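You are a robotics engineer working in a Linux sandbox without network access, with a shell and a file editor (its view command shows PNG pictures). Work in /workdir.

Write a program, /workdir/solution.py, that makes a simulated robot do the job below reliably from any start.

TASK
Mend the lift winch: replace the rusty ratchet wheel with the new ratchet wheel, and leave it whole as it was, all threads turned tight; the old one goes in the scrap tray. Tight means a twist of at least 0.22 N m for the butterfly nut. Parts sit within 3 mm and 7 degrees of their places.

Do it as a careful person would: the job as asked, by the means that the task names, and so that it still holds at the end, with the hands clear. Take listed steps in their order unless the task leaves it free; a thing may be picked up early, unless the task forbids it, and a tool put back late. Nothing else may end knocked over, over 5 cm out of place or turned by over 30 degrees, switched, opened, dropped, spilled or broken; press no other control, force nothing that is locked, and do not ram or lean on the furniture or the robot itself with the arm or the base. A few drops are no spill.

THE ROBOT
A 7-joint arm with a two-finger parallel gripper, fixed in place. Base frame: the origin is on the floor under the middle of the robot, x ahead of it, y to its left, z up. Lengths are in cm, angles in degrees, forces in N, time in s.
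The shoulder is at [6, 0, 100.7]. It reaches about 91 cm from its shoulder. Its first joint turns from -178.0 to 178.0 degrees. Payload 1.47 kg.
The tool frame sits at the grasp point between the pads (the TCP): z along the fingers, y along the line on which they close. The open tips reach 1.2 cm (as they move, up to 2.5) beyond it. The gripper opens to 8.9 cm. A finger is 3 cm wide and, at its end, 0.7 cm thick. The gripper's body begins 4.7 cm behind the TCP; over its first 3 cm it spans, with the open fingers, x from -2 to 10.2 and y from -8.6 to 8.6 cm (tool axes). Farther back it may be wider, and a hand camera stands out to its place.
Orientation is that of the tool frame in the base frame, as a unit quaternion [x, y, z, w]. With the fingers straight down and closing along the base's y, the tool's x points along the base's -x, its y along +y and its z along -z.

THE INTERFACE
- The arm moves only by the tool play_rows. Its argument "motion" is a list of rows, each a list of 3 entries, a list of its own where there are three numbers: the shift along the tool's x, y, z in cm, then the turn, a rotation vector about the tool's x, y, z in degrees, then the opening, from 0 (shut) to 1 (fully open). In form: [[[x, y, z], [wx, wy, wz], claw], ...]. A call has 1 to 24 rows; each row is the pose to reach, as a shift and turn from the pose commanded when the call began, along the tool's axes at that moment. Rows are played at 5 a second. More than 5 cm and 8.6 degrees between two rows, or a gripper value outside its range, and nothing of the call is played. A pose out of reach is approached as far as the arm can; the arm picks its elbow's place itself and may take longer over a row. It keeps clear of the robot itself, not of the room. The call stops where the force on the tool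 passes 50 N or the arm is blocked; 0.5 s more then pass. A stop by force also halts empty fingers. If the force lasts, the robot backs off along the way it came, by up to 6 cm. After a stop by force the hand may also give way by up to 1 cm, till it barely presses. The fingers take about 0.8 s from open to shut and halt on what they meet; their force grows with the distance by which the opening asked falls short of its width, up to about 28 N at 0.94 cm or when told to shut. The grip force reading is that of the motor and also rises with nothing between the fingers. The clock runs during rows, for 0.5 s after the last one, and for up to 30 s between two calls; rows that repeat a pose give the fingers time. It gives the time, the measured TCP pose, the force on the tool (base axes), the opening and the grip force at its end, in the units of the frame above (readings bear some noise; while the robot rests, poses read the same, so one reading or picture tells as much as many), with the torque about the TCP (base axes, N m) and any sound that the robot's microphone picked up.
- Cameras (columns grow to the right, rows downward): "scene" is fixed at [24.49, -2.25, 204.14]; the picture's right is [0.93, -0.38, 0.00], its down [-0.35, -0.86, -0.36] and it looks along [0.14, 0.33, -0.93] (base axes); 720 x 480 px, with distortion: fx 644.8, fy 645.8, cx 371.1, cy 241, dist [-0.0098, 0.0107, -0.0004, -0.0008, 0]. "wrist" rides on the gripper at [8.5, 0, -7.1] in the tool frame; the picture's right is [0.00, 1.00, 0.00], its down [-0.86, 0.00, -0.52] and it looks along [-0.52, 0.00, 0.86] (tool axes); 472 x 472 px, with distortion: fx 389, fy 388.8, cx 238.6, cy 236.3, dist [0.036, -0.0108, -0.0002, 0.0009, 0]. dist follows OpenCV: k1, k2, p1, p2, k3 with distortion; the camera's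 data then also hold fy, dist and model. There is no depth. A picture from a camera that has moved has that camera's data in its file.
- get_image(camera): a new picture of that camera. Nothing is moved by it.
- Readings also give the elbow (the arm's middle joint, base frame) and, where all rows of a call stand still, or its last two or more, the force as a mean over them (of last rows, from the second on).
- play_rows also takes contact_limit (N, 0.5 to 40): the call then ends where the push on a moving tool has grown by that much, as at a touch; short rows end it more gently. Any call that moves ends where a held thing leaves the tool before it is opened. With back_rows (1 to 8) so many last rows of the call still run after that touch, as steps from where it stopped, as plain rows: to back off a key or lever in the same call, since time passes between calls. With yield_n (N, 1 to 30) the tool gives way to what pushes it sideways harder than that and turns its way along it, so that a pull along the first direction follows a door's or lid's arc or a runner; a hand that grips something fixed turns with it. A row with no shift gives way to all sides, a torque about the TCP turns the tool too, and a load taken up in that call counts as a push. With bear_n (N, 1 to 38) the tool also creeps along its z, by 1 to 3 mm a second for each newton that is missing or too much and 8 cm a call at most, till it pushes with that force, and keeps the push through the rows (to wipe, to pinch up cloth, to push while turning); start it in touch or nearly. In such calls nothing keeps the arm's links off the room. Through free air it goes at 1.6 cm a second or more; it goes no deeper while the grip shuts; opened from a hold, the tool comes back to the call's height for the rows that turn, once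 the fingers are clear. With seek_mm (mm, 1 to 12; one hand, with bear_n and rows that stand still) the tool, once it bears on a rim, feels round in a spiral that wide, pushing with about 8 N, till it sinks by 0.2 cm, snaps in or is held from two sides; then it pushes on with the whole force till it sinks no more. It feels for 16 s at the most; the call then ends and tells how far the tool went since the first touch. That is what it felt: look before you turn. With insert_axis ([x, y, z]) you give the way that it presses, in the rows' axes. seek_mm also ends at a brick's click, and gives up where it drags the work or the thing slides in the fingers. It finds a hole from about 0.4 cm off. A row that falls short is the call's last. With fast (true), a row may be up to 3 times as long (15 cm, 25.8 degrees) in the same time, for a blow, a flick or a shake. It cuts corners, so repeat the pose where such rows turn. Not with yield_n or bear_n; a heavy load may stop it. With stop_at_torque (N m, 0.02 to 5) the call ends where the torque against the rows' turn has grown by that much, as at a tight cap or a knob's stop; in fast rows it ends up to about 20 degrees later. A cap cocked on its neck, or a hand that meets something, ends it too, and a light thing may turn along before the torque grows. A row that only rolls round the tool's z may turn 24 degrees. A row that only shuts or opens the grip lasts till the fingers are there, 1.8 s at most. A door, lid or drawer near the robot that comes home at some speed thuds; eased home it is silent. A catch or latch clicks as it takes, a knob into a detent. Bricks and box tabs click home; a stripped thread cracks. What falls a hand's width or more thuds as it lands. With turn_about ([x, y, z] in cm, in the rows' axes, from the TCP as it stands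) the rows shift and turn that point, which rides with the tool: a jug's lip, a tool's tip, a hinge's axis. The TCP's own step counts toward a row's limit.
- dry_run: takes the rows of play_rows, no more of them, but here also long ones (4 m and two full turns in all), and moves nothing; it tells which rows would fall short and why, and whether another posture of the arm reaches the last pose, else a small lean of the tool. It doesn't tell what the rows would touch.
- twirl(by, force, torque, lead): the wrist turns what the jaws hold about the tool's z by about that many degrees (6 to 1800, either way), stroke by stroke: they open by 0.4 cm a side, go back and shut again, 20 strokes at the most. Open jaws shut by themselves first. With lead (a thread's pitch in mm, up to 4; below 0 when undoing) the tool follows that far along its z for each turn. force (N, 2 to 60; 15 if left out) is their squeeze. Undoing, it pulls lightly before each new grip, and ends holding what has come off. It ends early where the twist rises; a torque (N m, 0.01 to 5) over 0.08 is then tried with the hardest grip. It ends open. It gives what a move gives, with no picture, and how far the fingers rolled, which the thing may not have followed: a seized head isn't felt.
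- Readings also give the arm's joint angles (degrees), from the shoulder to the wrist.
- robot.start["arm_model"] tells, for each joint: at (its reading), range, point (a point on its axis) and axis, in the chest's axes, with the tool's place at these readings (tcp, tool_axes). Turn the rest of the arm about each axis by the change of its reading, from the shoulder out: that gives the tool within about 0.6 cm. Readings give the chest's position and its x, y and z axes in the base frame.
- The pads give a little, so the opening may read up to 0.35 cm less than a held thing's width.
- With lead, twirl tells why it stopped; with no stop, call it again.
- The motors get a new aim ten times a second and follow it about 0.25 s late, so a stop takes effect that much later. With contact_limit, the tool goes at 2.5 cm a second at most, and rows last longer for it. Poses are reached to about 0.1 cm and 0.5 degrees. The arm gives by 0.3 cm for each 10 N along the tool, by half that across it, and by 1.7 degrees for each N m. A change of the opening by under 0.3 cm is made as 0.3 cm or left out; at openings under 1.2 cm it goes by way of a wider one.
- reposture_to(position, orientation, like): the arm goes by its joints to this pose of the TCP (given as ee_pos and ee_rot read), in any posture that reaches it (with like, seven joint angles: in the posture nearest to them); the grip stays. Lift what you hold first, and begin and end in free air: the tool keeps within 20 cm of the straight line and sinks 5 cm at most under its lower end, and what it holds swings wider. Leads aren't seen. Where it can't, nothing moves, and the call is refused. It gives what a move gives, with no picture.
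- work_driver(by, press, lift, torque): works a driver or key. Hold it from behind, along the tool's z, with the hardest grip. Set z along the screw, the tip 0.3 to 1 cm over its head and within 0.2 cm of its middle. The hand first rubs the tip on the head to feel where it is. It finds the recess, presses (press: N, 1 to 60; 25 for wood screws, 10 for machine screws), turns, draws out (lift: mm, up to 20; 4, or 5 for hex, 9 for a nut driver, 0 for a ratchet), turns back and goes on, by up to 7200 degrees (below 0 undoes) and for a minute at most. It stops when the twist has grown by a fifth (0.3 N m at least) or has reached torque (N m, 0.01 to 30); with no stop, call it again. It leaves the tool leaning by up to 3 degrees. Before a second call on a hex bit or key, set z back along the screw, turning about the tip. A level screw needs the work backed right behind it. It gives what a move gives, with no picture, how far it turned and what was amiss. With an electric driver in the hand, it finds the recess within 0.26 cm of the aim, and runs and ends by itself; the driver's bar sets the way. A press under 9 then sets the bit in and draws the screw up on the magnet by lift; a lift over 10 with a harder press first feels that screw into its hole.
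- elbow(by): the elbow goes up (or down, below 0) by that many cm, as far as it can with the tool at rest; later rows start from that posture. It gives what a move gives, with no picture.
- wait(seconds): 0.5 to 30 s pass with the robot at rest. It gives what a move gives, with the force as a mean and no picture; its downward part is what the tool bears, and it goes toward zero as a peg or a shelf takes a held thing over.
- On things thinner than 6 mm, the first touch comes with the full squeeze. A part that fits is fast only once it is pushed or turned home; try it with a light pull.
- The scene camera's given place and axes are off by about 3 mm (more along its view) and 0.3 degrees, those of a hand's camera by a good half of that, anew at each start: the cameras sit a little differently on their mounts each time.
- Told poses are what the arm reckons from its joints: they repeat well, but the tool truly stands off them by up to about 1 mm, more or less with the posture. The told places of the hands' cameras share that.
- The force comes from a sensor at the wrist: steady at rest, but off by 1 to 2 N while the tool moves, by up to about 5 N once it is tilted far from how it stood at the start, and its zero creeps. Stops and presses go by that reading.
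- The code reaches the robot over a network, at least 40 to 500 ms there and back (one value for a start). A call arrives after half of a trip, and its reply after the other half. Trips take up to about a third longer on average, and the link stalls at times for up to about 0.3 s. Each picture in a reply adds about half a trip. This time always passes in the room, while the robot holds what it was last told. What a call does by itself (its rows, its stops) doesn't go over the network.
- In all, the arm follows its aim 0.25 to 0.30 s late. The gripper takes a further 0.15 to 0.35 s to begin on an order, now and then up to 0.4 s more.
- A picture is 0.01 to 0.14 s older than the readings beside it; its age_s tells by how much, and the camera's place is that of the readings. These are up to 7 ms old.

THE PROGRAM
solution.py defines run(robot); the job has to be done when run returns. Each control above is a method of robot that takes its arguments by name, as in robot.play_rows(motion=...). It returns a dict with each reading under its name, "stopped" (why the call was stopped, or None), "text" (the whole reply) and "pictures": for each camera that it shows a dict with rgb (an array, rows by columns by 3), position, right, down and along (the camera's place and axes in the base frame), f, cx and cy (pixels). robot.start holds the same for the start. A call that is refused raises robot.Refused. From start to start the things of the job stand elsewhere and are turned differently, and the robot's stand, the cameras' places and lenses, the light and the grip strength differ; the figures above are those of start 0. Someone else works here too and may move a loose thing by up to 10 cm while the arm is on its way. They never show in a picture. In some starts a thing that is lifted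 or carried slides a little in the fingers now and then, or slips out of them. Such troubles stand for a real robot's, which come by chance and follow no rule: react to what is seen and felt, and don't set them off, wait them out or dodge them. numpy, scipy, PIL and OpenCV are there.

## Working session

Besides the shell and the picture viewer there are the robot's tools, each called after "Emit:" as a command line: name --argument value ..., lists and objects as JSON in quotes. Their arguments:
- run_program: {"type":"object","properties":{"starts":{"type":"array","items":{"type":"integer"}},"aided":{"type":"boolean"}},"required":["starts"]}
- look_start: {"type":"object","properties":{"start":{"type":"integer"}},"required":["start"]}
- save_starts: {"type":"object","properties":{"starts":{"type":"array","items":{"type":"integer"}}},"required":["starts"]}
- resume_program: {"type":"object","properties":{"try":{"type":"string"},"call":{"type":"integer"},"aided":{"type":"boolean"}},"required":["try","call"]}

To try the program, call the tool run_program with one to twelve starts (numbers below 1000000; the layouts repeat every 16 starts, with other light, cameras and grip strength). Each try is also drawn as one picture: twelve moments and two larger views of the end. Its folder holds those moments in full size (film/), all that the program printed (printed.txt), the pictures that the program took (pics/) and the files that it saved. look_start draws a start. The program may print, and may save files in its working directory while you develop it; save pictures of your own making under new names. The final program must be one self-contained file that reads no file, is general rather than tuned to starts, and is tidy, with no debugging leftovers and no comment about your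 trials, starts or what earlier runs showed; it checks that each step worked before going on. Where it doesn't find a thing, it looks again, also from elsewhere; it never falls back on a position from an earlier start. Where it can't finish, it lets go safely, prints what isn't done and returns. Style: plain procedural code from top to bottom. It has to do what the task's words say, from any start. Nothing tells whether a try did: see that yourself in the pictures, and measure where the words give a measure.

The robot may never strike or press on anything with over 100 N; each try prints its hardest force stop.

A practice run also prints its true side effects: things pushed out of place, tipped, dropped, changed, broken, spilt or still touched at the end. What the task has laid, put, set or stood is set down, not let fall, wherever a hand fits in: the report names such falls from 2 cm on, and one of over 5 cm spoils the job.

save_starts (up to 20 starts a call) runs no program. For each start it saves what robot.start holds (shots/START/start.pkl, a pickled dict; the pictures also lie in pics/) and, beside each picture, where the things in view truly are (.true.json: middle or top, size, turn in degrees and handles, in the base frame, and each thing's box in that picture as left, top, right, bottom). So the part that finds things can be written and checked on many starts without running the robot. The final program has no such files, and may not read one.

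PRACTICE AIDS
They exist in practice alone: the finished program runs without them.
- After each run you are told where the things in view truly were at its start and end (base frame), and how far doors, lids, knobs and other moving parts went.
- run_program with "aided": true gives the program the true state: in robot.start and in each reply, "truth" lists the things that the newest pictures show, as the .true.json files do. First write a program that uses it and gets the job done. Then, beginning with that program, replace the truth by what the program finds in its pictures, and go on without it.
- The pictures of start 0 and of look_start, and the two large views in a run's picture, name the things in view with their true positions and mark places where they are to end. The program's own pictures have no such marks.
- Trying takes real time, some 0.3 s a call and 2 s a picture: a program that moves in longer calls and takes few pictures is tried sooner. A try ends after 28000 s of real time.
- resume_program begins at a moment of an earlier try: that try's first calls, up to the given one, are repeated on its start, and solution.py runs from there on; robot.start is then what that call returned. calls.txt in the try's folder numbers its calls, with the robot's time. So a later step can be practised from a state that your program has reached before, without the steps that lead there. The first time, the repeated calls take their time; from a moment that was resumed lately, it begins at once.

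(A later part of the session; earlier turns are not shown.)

Emit:
run_program --starts '[16,17,18,20,21,22,24,26,27,28,30,31]' --aided true

```text
start 16: the program ran to its end; ended at 751 s after 368 calls; force stops 0; side effects: none; picture: runs/014_start16/film.png
truly, at the start (base frame, cm): new ratchet wheel middle [24.9, 45.4, 75.1], turned 178.0 degrees; ratchet guard middle [38.6, 39.2, 78.9], turned -45.0 degrees; winch crank middle [34.2, 43.6, 83.4], turned -45.0 degrees; butterfly nut middle [40.7, 37.0, 80.9], turned -45.0 degrees; butterfly nut middle [37.5, 40.3, 83.9], turned -45.0 degrees; scrap top [55.9, 24.7, 74.4], turned -45.0 degrees
truly, at the end (base frame, cm): ratchet guard middle [38.6, 39.2, 78.9], turned -45.0 degrees; winch crank middle [34.3, 43.7, 83.4], turned -47.0 degrees; butterfly nut middle [40.7, 37.0, 80.9], turned -73.0 degrees; butterfly nut middle [37.5, 40.3, 83.9], turned -45.0 degrees; leaflet middle [56.3, 62.0, 87.3], turned -55.0 degrees
Beginning the step anew: the crank's nut slipped out of the fingers.
Beginning the step anew: the ratchet guard slipped out of the fingers.
The new wheel is in, the rusty one is in the tray, and both nuts are tight.

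start 17: the program ran to its end; ended at 757 s after 326 calls; force stops 0; side effects: none; picture: runs/014_start17/film.png
truly, at the start (base frame, cm): new ratchet wheel middle [33.5, 52.5, 75.1], turned -9.0 degrees; ratchet guard middle [49.2, 35.6, 78.9], turned -45.0 degrees; winch crank middle [44.8, 40.1, 83.4], turned -45.0 degrees; butterfly nut middle [51.3, 33.5, 80.9], turned -45.0 degrees; butterfly nut middle [48.1, 36.8, 83.9], turned -45.0 degrees; rusty ratchet wheel middle [48.1, 36.8, 79.1], turned -45.0 degrees; scrap top [66.5, 21.2, 74.4], turned -45.0 degrees
truly, at the end (base frame, cm): ratchet guard middle [49.2, 35.5, 78.9], turned -45.0 degrees; winch crank middle [44.9, 40.1, 83.4], turned -47.0 degrees; butterfly nut middle [51.3, 33.5, 80.9], turned 110.0 degrees; butterfly nut middle [48.1, 36.8, 83.9], turned 134.0 degrees; rusty ratchet wheel middle [66.3, 21.0, 75.5], turned -75.0 degrees; scrap top [66.5, 21.2, 74.4], turned -45.0 degrees; leaflet middle [75.2, 41.9, 87.3], turned -36.0 degrees; scrap tray middle [66.5, 21.2, 75.4], turned -45.0 degrees
The new wheel is in, the rusty one is in the tray, and both nuts are tight.

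start 18: the program ran to its end; ended at 340 s after 130 calls; force stops 0; side effects: none; picture: runs/014_start18/film.png
truly, at the start (base frame, cm): new ratchet wheel middle [26.8, 48.9, 75.1], turned -24.0 degrees; ratchet guard middle [38.6, 32.1, 78.9], turned -45.0 degrees; winch crank middle [34.2, 36.5, 83.4], turned -45.0 degrees; butterfly nut middle [40.7, 30.0, 80.9], turned -45.0 degrees; butterfly nut middle [37.5, 33.2, 83.9], turned -45.0 degrees; rusty ratchet wheel middle [37.5, 33.2, 79.1], turned -45.0 degrees; scrap top [55.9, 17.7, 74.4], turned -45.0 degrees
truly, at the end (base frame, cm): new ratchet wheel middle [26.8, 48.9, 75.1], turned -24.0 degrees; ratchet guard middle [38.6, 32.1, 78.9], turned -45.0 degrees; winch crank middle [37.2, 49.1, 76.5], turned -45.0 degrees; butterfly nut middle [40.8, 29.9, 81.7], turned 159.0 degrees; butterfly nut middle [47.1, 40.6, 75.0], turned -43.0 degrees; rusty ratchet wheel middle [37.5, 33.2, 79.1], turned -45.0 degrees; scrap top [55.9, 17.7, 74.4], turned -45.0 degrees; scrap tray middle [55.9, 17.7, 75.4], turned -45.0 degrees; leaflet middle [62.1, 52.8, 87.3], turned -41.0 degrees
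Beginning the step anew: the guard's nut slipped out of the fingers.
Stopped: the arm was stopped on its way. Not done: remove the guard's nut, remove the ratchet guard, remove the rusty wheel, install the new wheel, install the ratchet guard, install the guard's nut, install the crank, install the crank's nut.

start 20: the program ran to its end; ended at 854 s after 347 calls; force stops 0; side effects: none; picture: runs/014_start20/film.png
truly, at the start (base frame, cm): new ratchet wheel middle [41.9, 49.6, 75.1], turned -177.0 degrees; ratchet guard middle [45.7, 32.1, 78.9], turned -45.0 degrees; winch crank middle [41.3, 36.5, 83.4], turned -45.0 degrees; butterfly nut middle [47.8, 30.0, 80.9], turned -45.0 degrees; butterfly nut middle [44.5, 33.2, 83.9], turned -45.0 degrees; rusty ratchet wheel middle [44.5, 33.2, 79.1], turned -45.0 degrees; scrap top [62.9, 17.7, 74.4], turned -45.0 degrees
truly, at the end (base frame, cm): ratchet guard middle [45.8, 32.1, 78.9], turned -45.0 degrees; winch crank middle [41.3, 36.6, 83.4], turned -46.0 degrees; butterfly nut middle [47.8, 30.0, 80.9], turned 106.0 degrees; butterfly nut middle [44.5, 33.2, 83.9], turned 135.0 degrees; rusty ratchet wheel middle [62.9, 17.8, 75.5], turned -60.0 degrees; scrap top [62.9, 17.7, 74.4], turned -45.0 degrees; leaflet middle [70.9, 43.7, 87.3], turned -48.0 degrees; scrap tray middle [62.9, 17.7, 75.4], turned -45.0 degrees
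The new wheel is in, the rusty one is in the tray, and both nuts are tight.

start 21: the program ran to its end; ended at 205 s after 86 calls; force stops 0; side effects: lw nut1 on the floor; picture: runs/014_start21/film.png
truly, at the start (base frame, cm): new ratchet wheel middle [25.3, 40.5, 75.1], turned 78.0 degrees; ratchet guard middle [42.1, 28.6, 78.9], turned -45.0 degrees; winch crank middle [37.7, 33.0, 83.4], turned -45.0 degrees; butterfly nut middle [44.3, 26.4, 80.9], turned -45.0 degrees; butterfly nut middle [41.0, 29.7, 83.9], turned -45.0 degrees; scrap top [59.4, 14.1, 74.4], turned -45.0 degrees; scrap tray middle [59.4, 14.1, 75.4], turned -45.0 degrees
truly, at the end (base frame, cm): new ratchet wheel middle [25.3, 40.5, 75.1], turned 78.0 degrees; ratchet guard middle [42.1, 28.6, 78.9], turned -45.0 degrees; winch crank middle [37.7, 33.0, 83.4], turned -45.0 degrees; butterfly nut middle [44.3, 26.4, 80.9], turned -45.0 degrees; scrap top [59.4, 14.1, 74.4], turned -45.0 degrees
Beginning the step anew: the crank's nut slipped out of the fingers.
Stopped: the crank's nut can't be found. Not done: remove the crank's nut, remove the crank, remove the guard's nut, remove the ratchet guard, remove the rusty wheel, install the new wheel, install the ratchet guard, install the guard's nut, install the crank, install the crank's nut.

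start 22: the program ran to its end; ended at 284 s after 132 calls; force stops 0; side effects: none; picture: runs/014_start22/film.png
truly, at the start (base frame, cm): new ratchet wheel middle [66.3, -17.6, 75.1], turned -78.0 degrees; ratchet guard middle [35.7, -35.1, 78.9], turned -135.0 degrees; winch crank middle [40.1, -30.6, 83.4], turned -135.0 degrees; butterfly nut middle [33.5, -37.2, 80.9], turned -135.0 degrees; butterfly nut middle [36.8, -33.9, 83.9], turned -135.0 degrees; scrap top [21.2, -52.3, 74.4], turned -135.0 degrees; scrap tray middle [21.2, -52.3, 75.4], turned -135.0 degrees
truly, at the end (base frame, cm): new ratchet wheel middle [66.3, -17.6, 75.1], turned -78.0 degrees; ratchet guard middle [35.7, -35.1, 78.9], turned -135.0 degrees; winch crank middle [40.1, -30.6, 83.4], turned -135.0 degrees; butterfly nut middle [33.5, -37.2, 80.9], turned -135.0 degrees; butterfly nut middle [82.5, -23.8, 75.0], turned -12.0 degrees; scrap top [21.2, -52.3, 74.4], turned -135.0 degrees; scrap tray middle [21.2, -52.3, 75.4], turned -135.0 degrees; leaflet middle [43.4, -69.6, 87.3], turned -128.0 degrees
Beginning the step anew: the crank's nut slipped out of the fingers.
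Stopped: the crank's nut can't be found. Not done: remove the crank's nut, remove the crank, remove the guard's nut, remove the ratchet guard, remove the rusty wheel, install the new wheel, install the ratchet guard, install the guard's nut, install the crank, install the crank's nut.

start 24: the program ran to its end; ended at 690 s after 314 calls; force stops 0; side effects: none; picture: runs/014_start24/film.png
truly, at the start (base frame, cm): new ratchet wheel middle [40.7, 45.3, 75.1], turned 134.0 degrees; ratchet guard middle [52.8, 39.2, 78.9], turned -45.0 degrees; winch crank middle [48.3, 43.6, 83.4], turned -45.0 degrees; butterfly nut middle [54.9, 37.0, 80.9], turned -45.0 degrees; butterfly nut middle [51.6, 40.3, 83.9], turned -45.0 degrees; scrap top [70.0, 24.7, 74.4], turned -45.0 degrees
truly, at the end (base frame, cm): ratchet guard middle [52.8, 39.1, 78.9], turned -45.0 degrees; winch crank middle [48.4, 43.7, 83.4], turned -47.0 degrees; butterfly nut middle [54.9, 37.0, 80.9], turned 109.0 degrees; butterfly nut middle [51.6, 40.3, 83.9], turned 134.0 degrees; rusty ratchet wheel middle [70.0, 24.8, 75.5], turned -75.0 degrees; scrap top [70.0, 24.7, 74.4], turned -45.0 degrees; leaflet middle [75.5, 49.1, 87.3], turned -32.0 degrees; scrap tray middle [70.0, 24.7, 75.4], turned -45.0 degrees
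The new wheel is in, the rusty one is in the tray, and both nuts are tight.

start 26: the program ran to its end; ended at 699 s after 325 calls; force stops 0; side effects: none; picture: runs/014_start26/film.png
truly, at the start (base frame, cm): new ratchet wheel middle [62.6, 6.5, 75.1], turned 143.0 degrees; ratchet guard middle [60.0, -9.6, 78.9], turned -90.0 degrees; winch crank middle [60.0, -3.3, 83.4], turned -90.0 degrees; butterfly nut middle [60.0, -12.6, 80.9], turned -90.0 degrees; butterfly nut middle [60.0, -8.0, 83.9], turned -90.0 degrees; scrap top [62.0, -32.0, 74.4], turned -90.0 degrees; scrap tray middle [62.0, -32.0, 75.4], turned -90.0 degrees
truly, at the end (base frame, cm): ratchet guard middle [60.1, -9.7, 78.9], turned -90.0 degrees; winch crank middle [60.0, -3.4, 83.4], turned -90.0 degrees; butterfly nut middle [60.0, -12.6, 80.9], turned 62.0 degrees; butterfly nut middle [60.0, -8.0, 83.9], turned 89.0 degrees; rusty ratchet wheel middle [61.9, -31.9, 75.5], turned -120.0 degrees; scrap top [62.0, -32.0, 74.4], turned -90.0 degrees; leaflet middle [82.7, -8.1, 87.3], turned -90.0 degrees; scrap tray middle [62.0, -32.0, 75.4], turned -90.0 degrees
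The new wheel is in, the rusty one is in the tray, and both nuts are tight.

start 27: the program ran to its end; ended at 718 s after 324 calls; force stops 0; side effects: none; picture: runs/014_start27/film.png
truly, at the start (base frame, cm): new ratchet wheel middle [38.7, 51.9, 75.1], turned -96.0 degrees; ratchet guard middle [45.7, 32.1, 78.9], turned -45.0 degrees; winch crank middle [41.3, 36.5, 83.4], turned -45.0 degrees; butterfly nut middle [47.8, 30.0, 80.9], turned -45.0 degrees; butterfly nut middle [44.6, 33.2, 83.9], turned -45.0 degrees; scrap top [62.9, 17.7, 74.4], turned -45.0 degrees
truly, at the end (base frame, cm): ratchet guard middle [45.7, 32.2, 78.9], turned -45.0 degrees; winch crank middle [41.3, 36.6, 83.4], turned -47.0 degrees; butterfly nut middle [47.8, 30.0, 80.9], turned 108.0 degrees; butterfly nut middle [44.6, 33.2, 83.9], turned 134.0 degrees; rusty ratchet wheel middle [63.0, 17.8, 75.5], turned -75.0 degrees; scrap top [62.9, 17.7, 74.4], turned -45.0 degrees; scrap tray middle [62.9, 17.7, 75.4], turned -45.0 degrees; leaflet middle [65.4, 56.9, 87.3], turned -48.0 degrees
The new wheel is in, the rusty one is in the tray, and both nuts are tight.

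start 28: the program ran to its end; ended at 729 s after 345 calls; force stops 0; side effects: none; picture: runs/014_start28/film.png
truly, at the start (base frame, cm): new ratchet wheel middle [29.7, 61.1, 75.1], turned -81.0 degrees; ratchet guard middle [49.2, 49.8, 78.9], turned -45.0 degrees; winch crank middle [44.8, 54.2, 83.4], turned -45.0 degrees; butterfly nut middle [51.3, 47.6, 80.9], turned -45.0 degrees; butterfly nut middle [48.1, 50.9, 83.9], turned -45.0 degrees; rusty ratchet wheel middle [48.1, 50.9, 79.1], turned -45.0 degrees; scrap top [66.5, 35.3, 74.4], turned -45.0 degrees
truly, at the end (base frame, cm): ratchet guard middle [49.3, 49.8, 78.9], turned -45.0 degrees; winch crank middle [44.9, 54.3, 83.4], turned -47.0 degrees; butterfly nut middle [51.3, 47.6, 80.9], turned -74.0 degrees; butterfly nut middle [48.1, 50.9, 83.9], turned -46.0 degrees; rusty ratchet wheel middle [66.5, 35.5, 75.5], turned -75.0 degrees; scrap top [66.5, 35.3, 74.4], turned -45.0 degrees; leaflet middle [70.4, 64.2, 87.3], turned -61.0 degrees; scrap tray middle [66.5, 35.3, 75.4], turned -45.0 degrees
The new wheel is in, the rusty one is in the tray, and both nuts are tight.

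start 30: the program ran to its end; ended at 705 s after 330 calls; force stops 0; side effects: none; picture: runs/014_start30/film.png
truly, at the start (base frame, cm): new ratchet wheel middle [25.8, 49.7, 75.1], turned -19.0 degrees; ratchet guard middle [45.7, 39.2, 78.9], turned -45.0 degrees; winch crank middle [41.3, 43.6, 83.4], turned -45.0 degrees; butterfly nut middle [47.8, 37.0, 80.9], turned -45.0 degrees; butterfly nut middle [44.6, 40.3, 83.9], turned -45.0 degrees; scrap top [62.9, 24.7, 74.4], turned -45.0 degrees; scrap tray middle [62.9, 24.7, 75.4], turned -45.0 degrees
truly, at the end (base frame, cm): ratchet guard middle [45.8, 39.2, 78.9], turned -45.0 degrees; winch crank middle [41.4, 43.7, 83.4], turned -47.0 degrees; butterfly nut middle [47.8, 37.0, 80.9], turned 79.0 degrees; butterfly nut middle [44.6, 40.3, 83.9], turned -45.0 degrees; rusty ratchet wheel middle [62.9, 24.8, 75.5], turned -75.0 degrees; scrap top [62.9, 24.7, 74.4], turned -45.0 degrees; scrap tray middle [62.9, 24.7, 75.4], turned -45.0 degrees; leaflet middle [71.7, 57.5, 87.3], turned -44.0 degrees
The new wheel is in, the rusty one is in the tray, and both nuts are tight.

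start 31: the program ran to its end; ended at 716 s after 336 calls; force stops 0; side effects: none; picture: runs/014_start31/film.png
truly, at the start (base frame, cm): new ratchet wheel middle [58.6, 17.3, 75.1], turned 53.0 degrees; ratchet guard middle [65.0, 0.4, 78.9], turned -90.0 degrees; winch crank middle [65.0, 6.7, 83.4], turned -90.0 degrees; butterfly nut middle [65.0, -2.6, 80.9], turned -90.0 degrees; butterfly nut middle [65.0, 2.0, 83.9], turned -90.0 degrees; scrap top [67.0, -22.0, 74.4], turned -90.0 degrees
truly, at the end (base frame, cm): ratchet guard middle [65.0, 0.5, 78.9], turned -90.0 degrees; winch crank middle [65.1, 6.6, 83.4], turned -92.0 degrees; butterfly nut middle [65.0, -2.6, 80.9], turned 62.0 degrees; butterfly nut middle [65.0, 2.0, 83.9], turned -90.0 degrees; rusty ratchet wheel middle [67.0, -22.0, 75.5], turned -121.0 degrees; scrap top [67.0, -22.0, 74.4], turned -90.0 degrees; scrap tray middle [67.0, -22.0, 75.4], turned -90.0 degrees; leaflet middle [90.3, -17.6, 87.3], turned -97.0 degrees
The new wheel is in, the rusty one is in the tray, and both nuts are tight.
```

```bash
cd /workdir; for s in 18 21 22; do echo "#### $s"; tail -n 45 runs/014_start$s/log.txt | cut -c1-260; done
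```

```text
#### 18
wings guard's nut 0.37 [40.73 29.96] t=243.5 p=[40.71,29.97,84.0] yaw=-49.0 F=[0.9,0.6,0.0] T=[0.02,0.01,0.02] op=0.4 j=[27,9,14,130,-3,42,92]
wings guard's nut 0.44 [40.73 29.96] t=250.8 p=[40.75,29.94,84.06] yaw=-48.9 F=[-0.6,-1.0,-0.3] T=[0.04,0.05,0.02] op=0.4 j=[25,9,16,129,-4,42,92]
wings guard's nut 0.5 [40.73 29.96] t=258.1 p=[40.76,29.93,84.14] yaw=-49.2 F=[0.0,-0.7,-0.3] T=[0.08,0.07,0.04] op=0.4 j=[23,9,18,129,-4,43,93]
wings guard's nut 0.56 [40.72 29.97] t=265.7 p=[40.76,29.93,84.16] yaw=-49.0 F=[-1.0,-1.6,-0.2] T=[0.0,0.06,0.03] op=0.4 j=[21,9,20,129,-5,43,93]
wings guard's nut 0.62 [40.72 29.98] t=273.0 p=[40.74,29.95,84.29] yaw=-49.1 F=[-1.3,-2.2,-0.1] T=[0.05,0.06,0.0] op=0.4 j=[20,9,21,129,-5,43,94]
wings guard's nut 0.69 [40.72 29.96] t=280.5 p=[40.74,29.93,84.31] yaw=-49.3 F=[-0.2,-0.7,-0.1] T=[0.08,0.04,-0.01] op=0.4 j=[16,9,25,129,-6,43,94]
wings guard's nut 0.75 [40.72 29.96] t=289.3 p=[40.75,29.92,84.38] yaw=-49.0 F=[-0.5,-1.2,-0.1] T=[0.06,0.07,0.03] op=0.4 j=[13,9,28,129,-6,43,94]
   !! 295.7 stopped in row 2: the held thing left the tool; the commanded pose is now the measured one
Beginning the step anew: the guard's nut slipped out of the fingers.
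eased [-11.3, 7.1, 53.0, 127.1, -7.6, 48.7, -84.4] t=301.6 p=[40.79,29.97,97.98] yaw=131.0 F=[0.2,-0.6,-0.3] T=[0.09,0.05,0.01] op=2.0 j=[30,-3,11,118,0,65,-90]
   [v09] t=303.0
hunt guard's nut [43.44 27.1  73.98] ypr [-45.2   0.    0. ] 0.56 [([40.7, 30.0, 81.7], 133.0, 0), ([47.1, 40.6, 75.0], -43.0, 0)]
   [v10] t=307.5
hunt guard's nut None 0.0 [([40.7, 30.0, 81.7], 133.0, 0), ([47.1, 40.6, 75.0], -43.0, 0)]
   [v11] t=311.6
hunt guard's nut None 0.0 [([40.7, 30.0, 81.7], 133.0, 0), ([47.1, 40.6, 75.0], -43.0, 0)]
askew guard's nut [40.63 29.98 80.68] ypr [-47.    0.7  -1. ] 0.79 [([40.7, 30.0, 81.7], 133.0, 0), ([47.1, 40.6, 75.0], -43.0, 0)]
   [v12] t=318.7
close guard's nut 4 [40.67 29.96 80.69] ypr [-46.7  -1.4  -0.3] 0.78 [([40.7, 30.0, 81.7], 133.0, 0), ([47.1, 40.6, 75.0], -43.0, 0)]
wings guard's nut 0.76 [40.72 29.96] t=328.1 p=[40.73,29.98,84.42] yaw=-46.9 F=[-0.2,-0.7,-0.3] T=[0.09,0.01,0.0] op=0.4 j=[30,8,10,129,-2,43,90]
   !! 334.9 stopped in row 1: the held thing left the tool; the commanded pose is now the measured one
Traceback (most recent call last):
  File "solution.py", line 1544, in run
    see_through(job, *steps[0])
    ~~~~~~~~~~~^^^^^^^^^^^^^^^^
  File "solution.py", line 1501, in see_through
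    return step(job, part)
  File "solution.py", line 1479, in remove
    take(job, part)
    ~~~~^^^^^^^^^^^
  File "solution.py", line 1463, in take
    return unscrew(job, part)
  File "solution.py", line 1415, in unscrew
    grip_wings(job, nut, 1)
    ~~~~~~~~~~^^^^^^^^^^^^^
  File "solution.py", line 1364, in grip_wings
    travel(job, raised(goal, 1.6), 1.3)
    ~~~~~~^^^^^^^^^^^^^^^^^^^^^^^^^^^^^
  File "solution.py", line 754, in travel
    glide(job, way(job, job.aim, start, 0.8 * step))
    ~~~~~^^^^^^^^^^^^^^^^^^^^^^^^^^^^^^^^^^^^^^^^^^^
  File "solution.py", line 670, in glide
    raise Trouble('the arm was stopped on its way')
<run_path>.Trouble: the arm was stopped on its way
Stopped: the arm was stopped on its way. Not done: remove the guard's nut, remove the ratchet guard, remove the rusty wheel, install the new wheel, install the ratchet guard, install the guard's nut, install the crank, install the crank's nut.
#### 21
askew crank's nut [46.31 27.3  80.49] ypr [ -16.4   30.6 -165.9] 0.39 [([44.3, 26.4, 80.9], -45.0, 0), ([72.9, 2.7, 1.0], 139.0, 0)]
   [v10] t=156.0
hunt crank's nut [58.89 36.1  73.99] ypr [150.8   0.    0. ] 0.15 [([44.3, 26.4, 80.9], -45.0, 0), ([72.9, 2.7, 1.0], 139.0, 0)]
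   [v11] t=159.9
hunt crank's nut None 0.0 [([44.3, 26.4, 80.9], -45.0, 0), ([72.9, 2.7, 1.0], 139.0, 0)]
   [v12] t=163.4
hunt crank's nut [46.28 24.72 73.99] ypr [-55.2   0.    0. ] 0.52 [([44.3, 26.4, 80.9], -45.0, 0), ([72.9, 2.7, 1.0], 139.0, 0)]
askew crank's nut [46.76 27.52 79.73] ypr [-89.8 -19.3 110.7] 0.41 [([44.3, 26.4, 80.9], -45.0, 0), ([72.9, 2.7, 1.0], 139.0, 0)]
   [v13] t=170.8
hunt crank's nut [48.73 25.74 73.99] ypr [155.8   0.    0. ] 0.62 [([44.3, 26.4, 80.9], -45.0, 0), ([72.9, 2.7, 1.0], 139.0, 0)]
   [v14] t=174.7
hunt crank's nut [42.65 21.3  73.99] ypr [142.7   0.    0. ] 0.56 [([44.3, 26.4, 80.9], -45.0, 0), ([72.9, 2.7, 1.0], 139.0, 0)]
   [v15] t=178.8
hunt crank's nut None 0.0 [([44.3, 26.4, 80.9], -45.0, 0), ([72.9, 2.7, 1.0], 139.0, 0)]
askew crank's nut [40.31 33.02 80.68] ypr [-170.1   67.2 -128.1] 0.32 [([44.3, 26.4, 80.9], -45.0, 0), ([72.9, 2.7, 1.0], 139.0, 0)]
   [v16] t=184.0
hunt crank's nut [37.6  37.4  73.99] ypr [130.6   0.    0. ] 0.39 [([44.3, 26.4, 80.9], -45.0, 0), ([72.9, 2.7, 1.0], 139.0, 0)]
   [v17] t=187.9
hunt crank's nut None 0.0 [([44.3, 26.4, 80.9], -45.0, 0), ([72.9, 2.7, 1.0], 139.0, 0)]
   [v18] t=191.4
hunt crank's nut None 0.0 [([44.3, 26.4, 80.9], -45.0, 0), ([72.9, 2.7, 1.0], 139.0, 0)]
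askew crank's nut None 0.0 [([44.3, 26.4, 80.9], -45.0, 0), ([72.9, 2.7, 1.0], 139.0, 0)]
   [v19] t=194.9
hunt crank's nut [50.37 23.86 73.99] ypr [161.5   0.    0. ] 0.58 [([44.3, 26.4, 80.9], -45.0, 0), ([72.9, 2.7, 1.0], 139.0, 0)]
   [v20] t=198.9
hunt crank's nut None 0.0 [([44.3, 26.4, 80.9], -45.0, 0), ([72.9, 2.7, 1.0], 139.0, 0)]
   [v21] t=202.4
hunt crank's nut None 0.0 [([44.3, 26.4, 80.9], -45.0, 0), ([72.9, 2.7, 1.0], 139.0, 0)]
askew crank's nut None 0.0 [([44.3, 26.4, 80.9], -45.0, 0), ([72.9, 2.7, 1.0], 139.0, 0)]
Traceback (most recent call last):
  File "solution.py", line 1544, in run
    see_through(job, *steps[0])
    ~~~~~~~~~~~^^^^^^^^^^^^^^^^
  File "solution.py", line 1501, in see_through
    return step(job, part)
  File "solution.py", line 1479, in remove
    take(job, part)
    ~~~~^^^^^^^^^^^
  File "solution.py", line 1460, in take
    hunt(job, part, upright)
    ~~~~^^^^^^^^^^^^^^^^^^^^
  File "solution.py", line 1102, in hunt
    raise Trouble(f"the {loose.name} can't be found")
<run_path>.Trouble: the crank's nut can't be found
Stopped: the crank's nut can't be found. Not done: remove the crank's nut, remove the crank, remove the guard's nut, remove the ratchet guard, remove the rusty wheel, install the new wheel, install the ratchet guard, install the guard's nut, install the crank,
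#### 22
askew crank's nut None 0.0 [([33.5, -37.2, 80.9], -135.0, 0), ([82.5, -23.8, 75.0], -12.0, 0)]
   [v21] t=243.2
hunt crank's nut None 0.0 [([33.5, -37.2, 80.9], -135.0, 0), ([82.5, -23.8, 75.0], -12.0, 0)]
   [v22] t=246.6
hunt crank's nut None 0.0 [([33.5, -37.2, 80.9], -135.0, 0), ([82.5, -23.8, 75.0], -12.0, 0)]
   [v23] t=250.1
hunt crank's nut None 0.0 [([33.5, -37.2, 80.9], -135.0, 0), ([82.5, -23.8, 75.0], -12.0, 0)]
askew crank's nut None 0.0 [([33.5, -37.2, 80.9], -135.0, 0), ([82.5, -23.8, 75.0], -12.0, 0)]
   [v24] t=252.1
hunt crank's nut None 0.0 [([33.5, -37.2, 80.9], -135.0, 0), ([82.5, -23.8, 75.0], -12.0, 0)]
   [v25] t=255.6
hunt crank's nut None 0.0 [([33.5, -37.2, 80.9], -135.0, 0), ([82.5, -23.8, 75.0], -12.0, 0)]
   [v26] t=259.0
hunt crank's nut None 0.0 [([33.5, -37.2, 80.9], -135.0, 0), ([82.5, -23.8, 75.0], -12.0, 0)]
askew crank's nut [ 39.53 -35.49  79.35] ypr [-134.3    2.1   97.3] 0.41 [([33.5, -37.2, 80.9], -135.0, 0), ([82.5, -23.8, 75.0], -12.0, 0)]
   [v27] t=263.6
hunt crank's nut None 0.0 [([33.5, -37.2, 80.9], -135.0, 0), ([82.5, -23.8, 75.0], -12.0, 0)]
   [v28] t=267.1
hunt crank's nut None 0.0 [([33.5, -37.2, 80.9], -135.0, 0), ([82.5, -23.8, 75.0], -12.0, 0)]
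   [v29] t=270.6
hunt crank's nut None 0.0 [([33.5, -37.2, 80.9], -135.0, 0), ([82.5, -23.8, 75.0], -12.0, 0)]
askew crank's nut [ 36.3  -38.75  79.4 ] ypr [-130.6   22.2   98.6] 0.41 [([33.5, -37.2, 80.9], -135.0, 0), ([82.5, -23.8, 75.0], -12.0, 0)]
   [v30] t=275.1
hunt crank's nut None 0.0 [([33.5, -37.2, 80.9], -135.0, 0), ([82.5, -23.8, 75.0], -12.0, 0)]
   [v31] t=278.6
hunt crank's nut None 0.0 [([33.5, -37.2, 80.9], -135.0, 0), ([82.5, -23.8, 75.0], -12.0, 0)]
   [v32] t=282.1
hunt crank's nut None 0.0 [([33.5, -37.2, 80.9], -135.0, 0), ([82.5, -23.8, 75.0], -12.0, 0)]
askew crank's nut None 0.0 [([33.5, -37.2, 80.9], -135.0, 0), ([82.5, -23.8, 75.0], -12.0, 0)]
Traceback (most recent call last):
  File "solution.py", line 1544, in run
    see_through(job, *steps[0])
    ~~~~~~~~~~~^^^^^^^^^^^^^^^^
  File "solution.py", line 1501, in see_through
    return step(job, part)
  File "solution.py", line 1479, in remove
    take(job, part)
    ~~~~^^^^^^^^^^^
  File "solution.py", line 1460, in take
    hunt(job, part, upright)
    ~~~~^^^^^^^^^^^^^^^^^^^^
  File "solution.py", line 1102, in hunt
    raise Trouble(f"the {loose.name} can't be found")
<run_path>.Trouble: the crank's nut can't be found
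Stopped: the crank's nut can't be found. Not done: remove the crank's nut, remove the crank, remove the guard's nut, remove the ratchet guard, remove the rusty wheel, install the new wheel, install the ratchet guard, install the guard's nut, install the crank,
```

```bash
cd /workdir; for s in 16 18 21 22; do echo "#### $s"; grep -n -B7 -A2 'left the tool' runs/014_start$s/plays.txt | cut -c1-330; done
```

```text
#### 16
36-8 {} t=115.0 p=[37.47,40.31,87.17] yaw=142.2 F=[0.3,0.2,0.1] T=[-0.05,0.01,-0.04] op=0.41 j=[18,17,36,115,-13,51,-81] err=[-0.02  0.    0.03] load=None []
37-14 {} t=120.3 p=[37.47,40.31,87.17] yaw=-37.9 F=[0.9,0.8,0.3] T=[0.0,0.01,-0.01] op=0.41 j=[38,15,15,116,-5,50,93] err=[-0.01  0.   -0.04] load=None []
38-8 {} t=122.5 p=[37.49,40.3,87.22] yaw=141.9 F=[0.4,-0.3,0.4] T=[-0.02,-0.01,-0.01] op=0.41 j=[16,18,38,115,-14,51,-80] err=[ 0.01 -0.01  0.01] load=None []
39-14 {} t=127.4 p=[37.5,40.3,87.2] yaw=-38.2 F=[0.8,1.2,0.1] T=[-0.01,-0.01,0.0] op=0.41 j=[37,15,16,116,-5,50,94] err=[ 0.02 -0.01 -0.07] load=None []
40-8 {} t=129.7 p=[37.47,40.32,87.27] yaw=142.2 F=[0.2,0.3,0.2] T=[-0.05,0.01,-0.01] op=0.41 j=[15,18,39,115,-14,52,-80] err=[-0.01  0.01  0.  ] load=None []
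41-7 {'contact_limit': 4} t=131.7 p=[37.45,40.3,88.08] yaw=141.9 F=[0.3,0.0,-0.3] T=[0.01,0.04,0.0] op=0.41 j=[15,17,40,115,-13,53,-80] err=[-0.03 -0.01 -0.09] load=None []
42-2 {} t=132.9 p=[37.49,40.32,90.97] yaw=141.9 F=[0.3,0.2,0.0] T=[-0.03,0.04,0.0] op=0.41 j=[14,15,41,112,-11,57,-82] err=[ 0.01  0.01 -0.06] load=crank's nut []
43:17 {} t=135.2 p=[36.96,54.21,90.96] yaw=141.9 F=[0.1,0.2,0.1] T=[-0.03,0.0,0.0] op=0.0 j=[35,38,36,80,-23,69,-69] err=[0. 0. 0.] load=crank's nut ['heard: thud', 'stopped in row 9: the held thing left the tool; the commanded pose is now the measured one']
44-1 {} t=136.5 p=[36.98,54.21,91.0] yaw=141.9 F=[0.1,0.0,-0.2] T=[-0.01,0.01,0.0] op=2.0 j=[35,38,36,80,-23,70,-69] err=[0.02 0.   0.04] load=None ['mean force: [0.19, 0.24, 0.02]']
45-2 {} t=137.5 p=[36.91,54.26,97.96] yaw=141.9 F=[0.3,0.3,-0.2] T=[-0.05,0.03,0.01] op=2.0 j=[36,36,37,71,-21,79,-70] err=[-0.05  0.05 -0.07] load=None []
--
159-2 {} t=389.7 p=[37.44,40.24,88.52] yaw=89.4 F=[0.4,-0.3,0.3] T=[0.02,0.05,-0.01] op=3.96 j=[28,14,26,115,-8,52,-32] err=[-0.05 -0.05  0.01] load=None []
160-10 {} t=392.8 p=[23.67,68.96,82.49] yaw=134.8 F=[-0.3,-0.1,-0.2] T=[0.0,-0.05,-0.01] op=7.44 j=[65,66,28,42,-26,76,-51] err=[-0.04 -0.01  0.01] load=None []
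161-2 {} t=394.2 p=[23.81,69.0,78.78] yaw=134.7 F=[0.5,0.2,0.9] T=[-0.04,0.06,-0.01] op=7.44 j=[64,68,28,45,-27,72,-50] err=[0.08 0.   0.1 ] load=None []
162-6 {'contact_limit': 4} t=396.0 p=[23.77,69.03,76.44] yaw=134.8 F=[0.0,0.1,0.6] T=[-0.02,0.01,0.0] op=7.44 j=[65,70,27,45,-27,70,-50] err=[ 0.04  0.03 -0.04] load=None []
163-1 {} t=397.8 p=[23.78,69.06,76.49] yaw=134.8 F=[-0.1,-0.3,1.1] T=[-0.1,-0.07,-0.04] op=5.81 j=[65,70,27,45,-27,70,-50] err=[0.05 0.06 0.01] load=None ['mean force: [0.06, 0.13, 0.7]']
164-3 {} t=399.1 p=[23.77,69.05,76.49] yaw=134.8 F=[-0.4,0.3,0.6] T=[0.03,-0.01,-0.03] op=5.81 j=[65,70,27,45,-27,70,-50] err=[0.04 0.05 0.01] load=ratchet guard ['mean force: [0.09, 0.06, 0.81]']
165-5 {'contact_limit': 9} t=400.7 p=[23.8,69.0,78.23] yaw=134.8 F=[0.2,0.0,-1.6] T=[-0.01,0.03,0.0] op=5.81 j=[65,68,27,45,-26,71,-50] err=[ 0.08  0.   -0.05] load=ratchet guard []
166:8 {} t=402.9 p=[23.64,68.38,86.59] yaw=134.7 F=[0.5,0.3,0.3] T=[-0.06,0.05,0.0] op=0.0 j=[65,62,28,42,-25,80,-51] err=[0. 0. 0.] load=ratchet guard ['stopped in row 7: the held thing left the tool; the commanded pose is now the measured one']
167-1 {} t=404.7 p=[23.62,68.39,86.63] yaw=134.8 F=[0.3,0.0,0.2] T=[0.0,0.03,-0.01] op=7.44 j=[65,62,28,42,-25,80,-51] err=[-0.02  0.01  0.04] load=None ['mean force: [0.16, 0.06, 0.18]']
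168-4 {} t=406.2 p=[16.6,65.49,96.12] yaw=134.8 F=[-0.2,0.1,0.2] T=[-0.01,-0.04,0.0] op=8.88 j=[65,46,31,56,-22,83,-44] err=[ 0.05 -0.04  0.09] load=None []
#### 18
88-8 {} t=275.5 p=[40.71,29.96,84.36] yaw=131.2 F=[-1.4,-1.2,2.7] T=[0.02,0.06,-0.03] op=0.4 j=[-1,11,42,129,-11,43,-82] err=[-0.01 -0.02  0.11] load=None []
89-14 {} t=280.5 p=[40.74,29.93,84.31] yaw=-49.3 F=[-0.2,-0.7,-0.1] T=[0.08,0.04,-0.01] op=0.4 j=[16,9,25,129,-6,43,94] err=[ 0.02 -0.03 -0.01] load=None []
90-8 {} t=282.9 p=[40.7,29.97,84.38] yaw=131.1 F=[-1.9,0.6,0.4] T=[0.07,0.13,-0.01] op=0.4 j=[-6,12,47,129,-13,44,-81] err=[-0.02  0.01  0.06] load=None []
91-7 {'contact_limit': 4} t=284.5 p=[40.7,29.97,84.38] yaw=131.1 F=[-0.7,0.3,-0.1] T=[0.08,0.06,0.02] op=0.4 j=[-6,12,47,129,-13,44,-81] err=[0. 0. 0.] load=None ["stopped in row 4: the force on the tool changed by as much as was asked; the commanded pose now lies on the row's line, as far along as the tool got"]
92-14 {} t=289.3 p=[40.75,29.92,84.38] yaw=-49.0 F=[-0.5,-1.2,-0.1] T=[0.06,0.07,0.03] op=0.4 j=[13,9,28,129,-6,43,94] err=[ 0.03 -0.04  0.  ] load=None []
93-8 {} t=291.8 p=[40.72,29.98,84.4] yaw=131.1 F=[-0.2,-0.4,-0.1] T=[0.09,0.04,0.01] op=0.4 j=[-9,13,51,129,-14,44,-80] err=[-0.    0.02  0.02] load=None []
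94-7 {'contact_limit': 4} t=294.0 p=[40.79,29.97,85.21] yaw=131.0 F=[0.2,-0.4,-0.7] T=[0.06,0.05,0.02] op=0.4 j=[-10,11,51,128,-13,45,-81] err=[ 0.07  0.01 -0.07] load=None []
95:2 {} t=295.7 p=[40.76,29.96,87.98] yaw=131.0 F=[0.2,-0.6,-0.2] T=[0.09,0.04,0.01] op=0.0 j=[-11,7,53,127,-8,49,-84] err=[0. 0. 0.] load=guard's nut ['stopped in row 2: the held thing left the tool; the commanded pose is now the measured one']
96-1 {} t=297.1 p=[40.76,29.97,87.98] yaw=131.0 F=[0.1,-0.7,-0.3] T=[0.1,0.03,0.01] op=2.0 j=[-11,7,53,127,-8,49,-84] err=[0.   0.01 0.  ] load=None ['mean force: [0.18, -0.58, -0.23]']
97-3 {} t=298.5 p=[40.75,30.01,97.96] yaw=131.0 F=[0.3,-0.8,-0.3] T=[0.12,0.06,0.01] op=2.0 j=[-13,-4,52,118,4,64,-93] err=[-0.01  0.05 -0.02] load=None []
--
104-3 {} t=322.9 p=[40.71,29.94,86.14] yaw=-46.9 F=[0.5,-0.5,-0.3] T=[0.07,0.09,0.01] op=1.28 j=[30,6,10,128,-2,46,89] err=[-0.01 -0.02  0.06] load=None ['mean force: [0.29, -0.53, -0.25]']
105-1 {} t=324.0 p=[40.7,29.93,86.96] yaw=-46.9 F=[0.2,-0.6,-0.2] T=[0.09,0.04,0.01] op=1.28 j=[30,6,11,128,-2,47,89] err=[-0.02 -0.03 -0.02] load=None []
106-3 {} t=325.5 p=[40.74,29.97,86.03] yaw=-46.9 F=[0.4,-0.6,-0.3] T=[0.1,0.08,0.01] op=1.28 j=[30,6,10,128,-2,46,89] err=[0.02 0.01 0.04] load=None []
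107-4 {} t=328.1 p=[40.73,29.98,84.42] yaw=-46.9 F=[-0.2,-0.7,-0.3] T=[0.09,0.01,0.0] op=0.4 j=[30,8,10,129,-2,43,90] err=[0.01 0.02 0.03] load=None []
108-6 {} t=330.1 p=[40.82,29.92,84.47] yaw=-12.4 F=[1.5,-0.7,1.9] T=[0.04,0.04,-0.97] op=2.24 j=[28,8,13,129,-3,43,55] err=[ 0.1  -0.04  0.08] load=None []
109-6 {} t=332.3 p=[40.47,30.58,84.96] yaw=131.5 F=[-3.9,4.8,10.9] T=[0.2,0.1,-0.04] op=0.0 j=[16,8,26,129,-5,43,-86] err=[0. 0. 0.] load=None []
110-7 {'contact_limit': 4} t=333.9 p=[40.42,30.61,84.98] yaw=131.7 F=[0.1,-0.2,1.0] T=[0.07,0.07,0.01] op=0.0 j=[16,8,26,129,-5,43,-87] err=[0. 0. 0.] load=None ["stopped in row 4: the force on the tool changed by as much as was asked; the commanded pose now lies on the row's line, as far along as the tool got"]
111:1 {} t=334.9 p=[40.44,30.57,86.95] yaw=131.6 F=[-0.1,-0.8,-0.2] T=[0.11,0.0,0.01] op=0.0 j=[15,6,26,128,-3,46,-88] err=[0. 0. 0.] load=None ['stopped in row 1: the held thing left the tool; the commanded pose is now the measured one']
112-3 {} t=336.4 p=[40.44,30.58,86.94] yaw=131.6 F=[0.2,-0.5,-0.1] T=[0.07,0.05,0.01] op=0.0 j=[16,6,26,128,-3,46,-88] err=[ 0.    0.01 -0.01] load=None ['mean force: [0.09, -0.42, -0.21]']
113-1 {} t=338.1 p=[40.44,30.58,86.94] yaw=131.6 F=[0.1,-0.5,-0.3] T=[0.07,0.02,0.01] op=1.6 j=[16,6,26,128,-3,46,-88] err=[ 0.    0.01 -0.01] load=None ['mean force: [0.09, -0.41, -0.18]']
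#### 21
38-8 {} t=122.0 p=[41.04,29.68,87.21] yaw=130.3 F=[-0.8,-0.8,2.4] T=[0.01,-0.01,-0.03] op=0.41 j=[10,6,31,128,-4,47,-87] err=[ 0.01 -0.    0.05] load=None []
39-14 {} t=126.9 p=[41.02,29.71,87.18] yaw=-49.9 F=[-0.1,-0.5,-0.1] T=[0.07,0.01,-0.02] op=0.41 j=[18,6,22,127,-3,48,92] err=[-0.01  0.03 -0.05] load=None []
40-8 {} t=129.2 p=[41.04,29.68,87.24] yaw=130.1 F=[0.2,-0.5,-0.2] T=[0.05,-0.06,0.0] op=0.41 j=[9,6,32,128,-4,47,-87] err=[ 0.01 -0.    0.01] load=None []
41-7 {'contact_limit': 4} t=130.5 p=[41.04,29.68,87.25] yaw=129.9 F=[-0.3,-0.5,-0.2] T=[0.02,-0.06,0.01] op=0.41 j=[9,6,32,128,-4,47,-86] err=[0. 0. 0.] load=None ["stopped in row 3: the force on the tool changed by as much as was asked; the commanded pose now lies on the row's line, as far along as the tool got"]
42-14 {} t=135.4 p=[41.02,29.7,87.27] yaw=-49.6 F=[0.1,-0.1,-0.2] T=[0.06,-0.04,0.02] op=0.41 j=[17,6,23,128,-3,48,92] err=[-0.01  0.02 -0.02] load=None []
43-8 {} t=137.6 p=[41.02,29.69,87.28] yaw=130.3 F=[-0.3,-0.3,-0.4] T=[0.05,-0.05,0.01] op=0.41 j=[8,6,32,128,-4,47,-87] err=[-0.01  0.01 -0.01] load=None []
44-7 {'contact_limit': 4} t=139.7 p=[41.03,29.67,88.24] yaw=130.1 F=[-0.1,-0.2,-0.5] T=[0.04,-0.02,0.01] op=0.41 j=[8,5,32,127,-4,49,-87] err=[ 0.   -0.01  0.05] load=None []
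45:2 {} t=141.1 p=[41.02,29.71,91.02] yaw=130.1 F=[0.0,-0.4,-0.6] T=[0.08,-0.01,0.01] op=0.0 j=[8,2,32,125,-1,53,-89] err=[0. 0. 0.] load=crank's nut ['heard: thud', 'stopped in row 2: the held thing left the tool; the commanded pose is now the measured one']
46-1 {} t=142.3 p=[41.02,29.71,91.02] yaw=130.1 F=[0.1,-0.5,-0.5] T=[0.09,0.01,0.01] op=1.99 j=[8,2,32,125,-1,53,-89] err=[0. 0. 0.] load=None ['mean force: [0.04, -0.42, -0.51]', 'heard: thud']
47-3 {} t=144.2 p=[38.86,31.84,96.01] yaw=135.0 F=[-0.1,-0.1,-0.4] T=[0.04,-0.02,0.01] op=8.88 j=[10,-2,34,120,1,62,-92] err=[-0.05  0.    0.02] load=None []
#### 22
39-14 {} t=125.4 p=[36.87,-33.81,87.25] yaw=-137.7 F=[1.4,-1.6,0.0] T=[-0.05,-0.08,-0.01] op=0.39 j=[-30,5,-17,128,2,47,88] err=[ 0.05  0.05 -0.03] load=None []
40-8 {} t=127.6 p=[36.79,-33.91,87.29] yaw=42.2 F=[-1.4,-2.7,0.1] T=[0.0,-0.06,-0.04] op=0.39 j=[-37,5,-10,128,1,47,-91] err=[-0.03 -0.05  0.01] load=None []
41-7 {'contact_limit': 4} t=129.0 p=[36.79,-33.92,87.29] yaw=42.5 F=[-0.8,-0.8,0.1] T=[-0.01,-0.04,0.01] op=0.39 j=[-37,5,-10,128,1,47,-91] err=[0. 0. 0.] load=None ["stopped in row 4: the force on the tool changed by as much as was asked; the commanded pose now lies on the row's line, as far along as the tool got"]
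42-14 {} t=133.8 p=[36.86,-33.86,87.34] yaw=-137.8 F=[1.3,-1.5,0.1] T=[-0.04,-0.1,-0.02] op=0.39 j=[-30,5,-18,128,2,48,88] err=[ 0.04 -0.    0.  ] load=None []
43-8 {} t=136.0 p=[36.81,-33.87,87.35] yaw=42.5 F=[-0.2,-0.5,0.1] T=[-0.02,-0.04,0.0] op=0.39 j=[-37,5,-11,128,1,48,-91] err=[-0.01 -0.01  0.01] load=None []
44-7 {'contact_limit': 4} t=138.1 p=[36.78,-33.82,88.25] yaw=42.3 F=[-0.3,0.1,0.1] T=[-0.03,-0.05,-0.01] op=0.39 j=[-37,4,-11,127,1,49,-91] err=[-0.04  0.04  0.01] load=None []
45-2 {} t=139.2 p=[36.79,-33.85,91.12] yaw=42.3 F=[-0.4,0.1,0.0] T=[-0.02,-0.07,-0.02] op=0.39 j=[-37,1,-11,125,0,54,-90] err=[-0.03  0.01  0.08] load=crank's nut []
46:15 {} t=141.5 p=[50.27,-37.3,91.08] yaw=42.5 F=[-0.1,0.4,-0.1] T=[-0.04,-0.04,-0.02] op=0.0 j=[-36,24,-5,95,2,61,-84] err=[0. 0. 0.] load=crank's nut ['stopped in row 9: the held thing left the tool; the commanded pose is now the measured one']
47-1 {} t=142.8 p=[50.28,-37.35,91.08] yaw=42.3 F=[-0.5,-0.3,0.0] T=[0.04,-0.09,-0.01] op=1.99 j=[-36,24,-5,95,2,61,-84] err=[ 0.01 -0.05  0.  ] load=None ['mean force: [-0.47, -0.06, 0.19]']
48-4 {} t=144.2 p=[46.07,-28.88,96.03] yaw=44.9 F=[-0.4,-0.1,0.2] T=[0.01,-0.06,-0.01] op=8.88 j=[-32,5,-3,112,0,63,-81] err=[ 0.01 -0.02 -0.01] load=None []
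```

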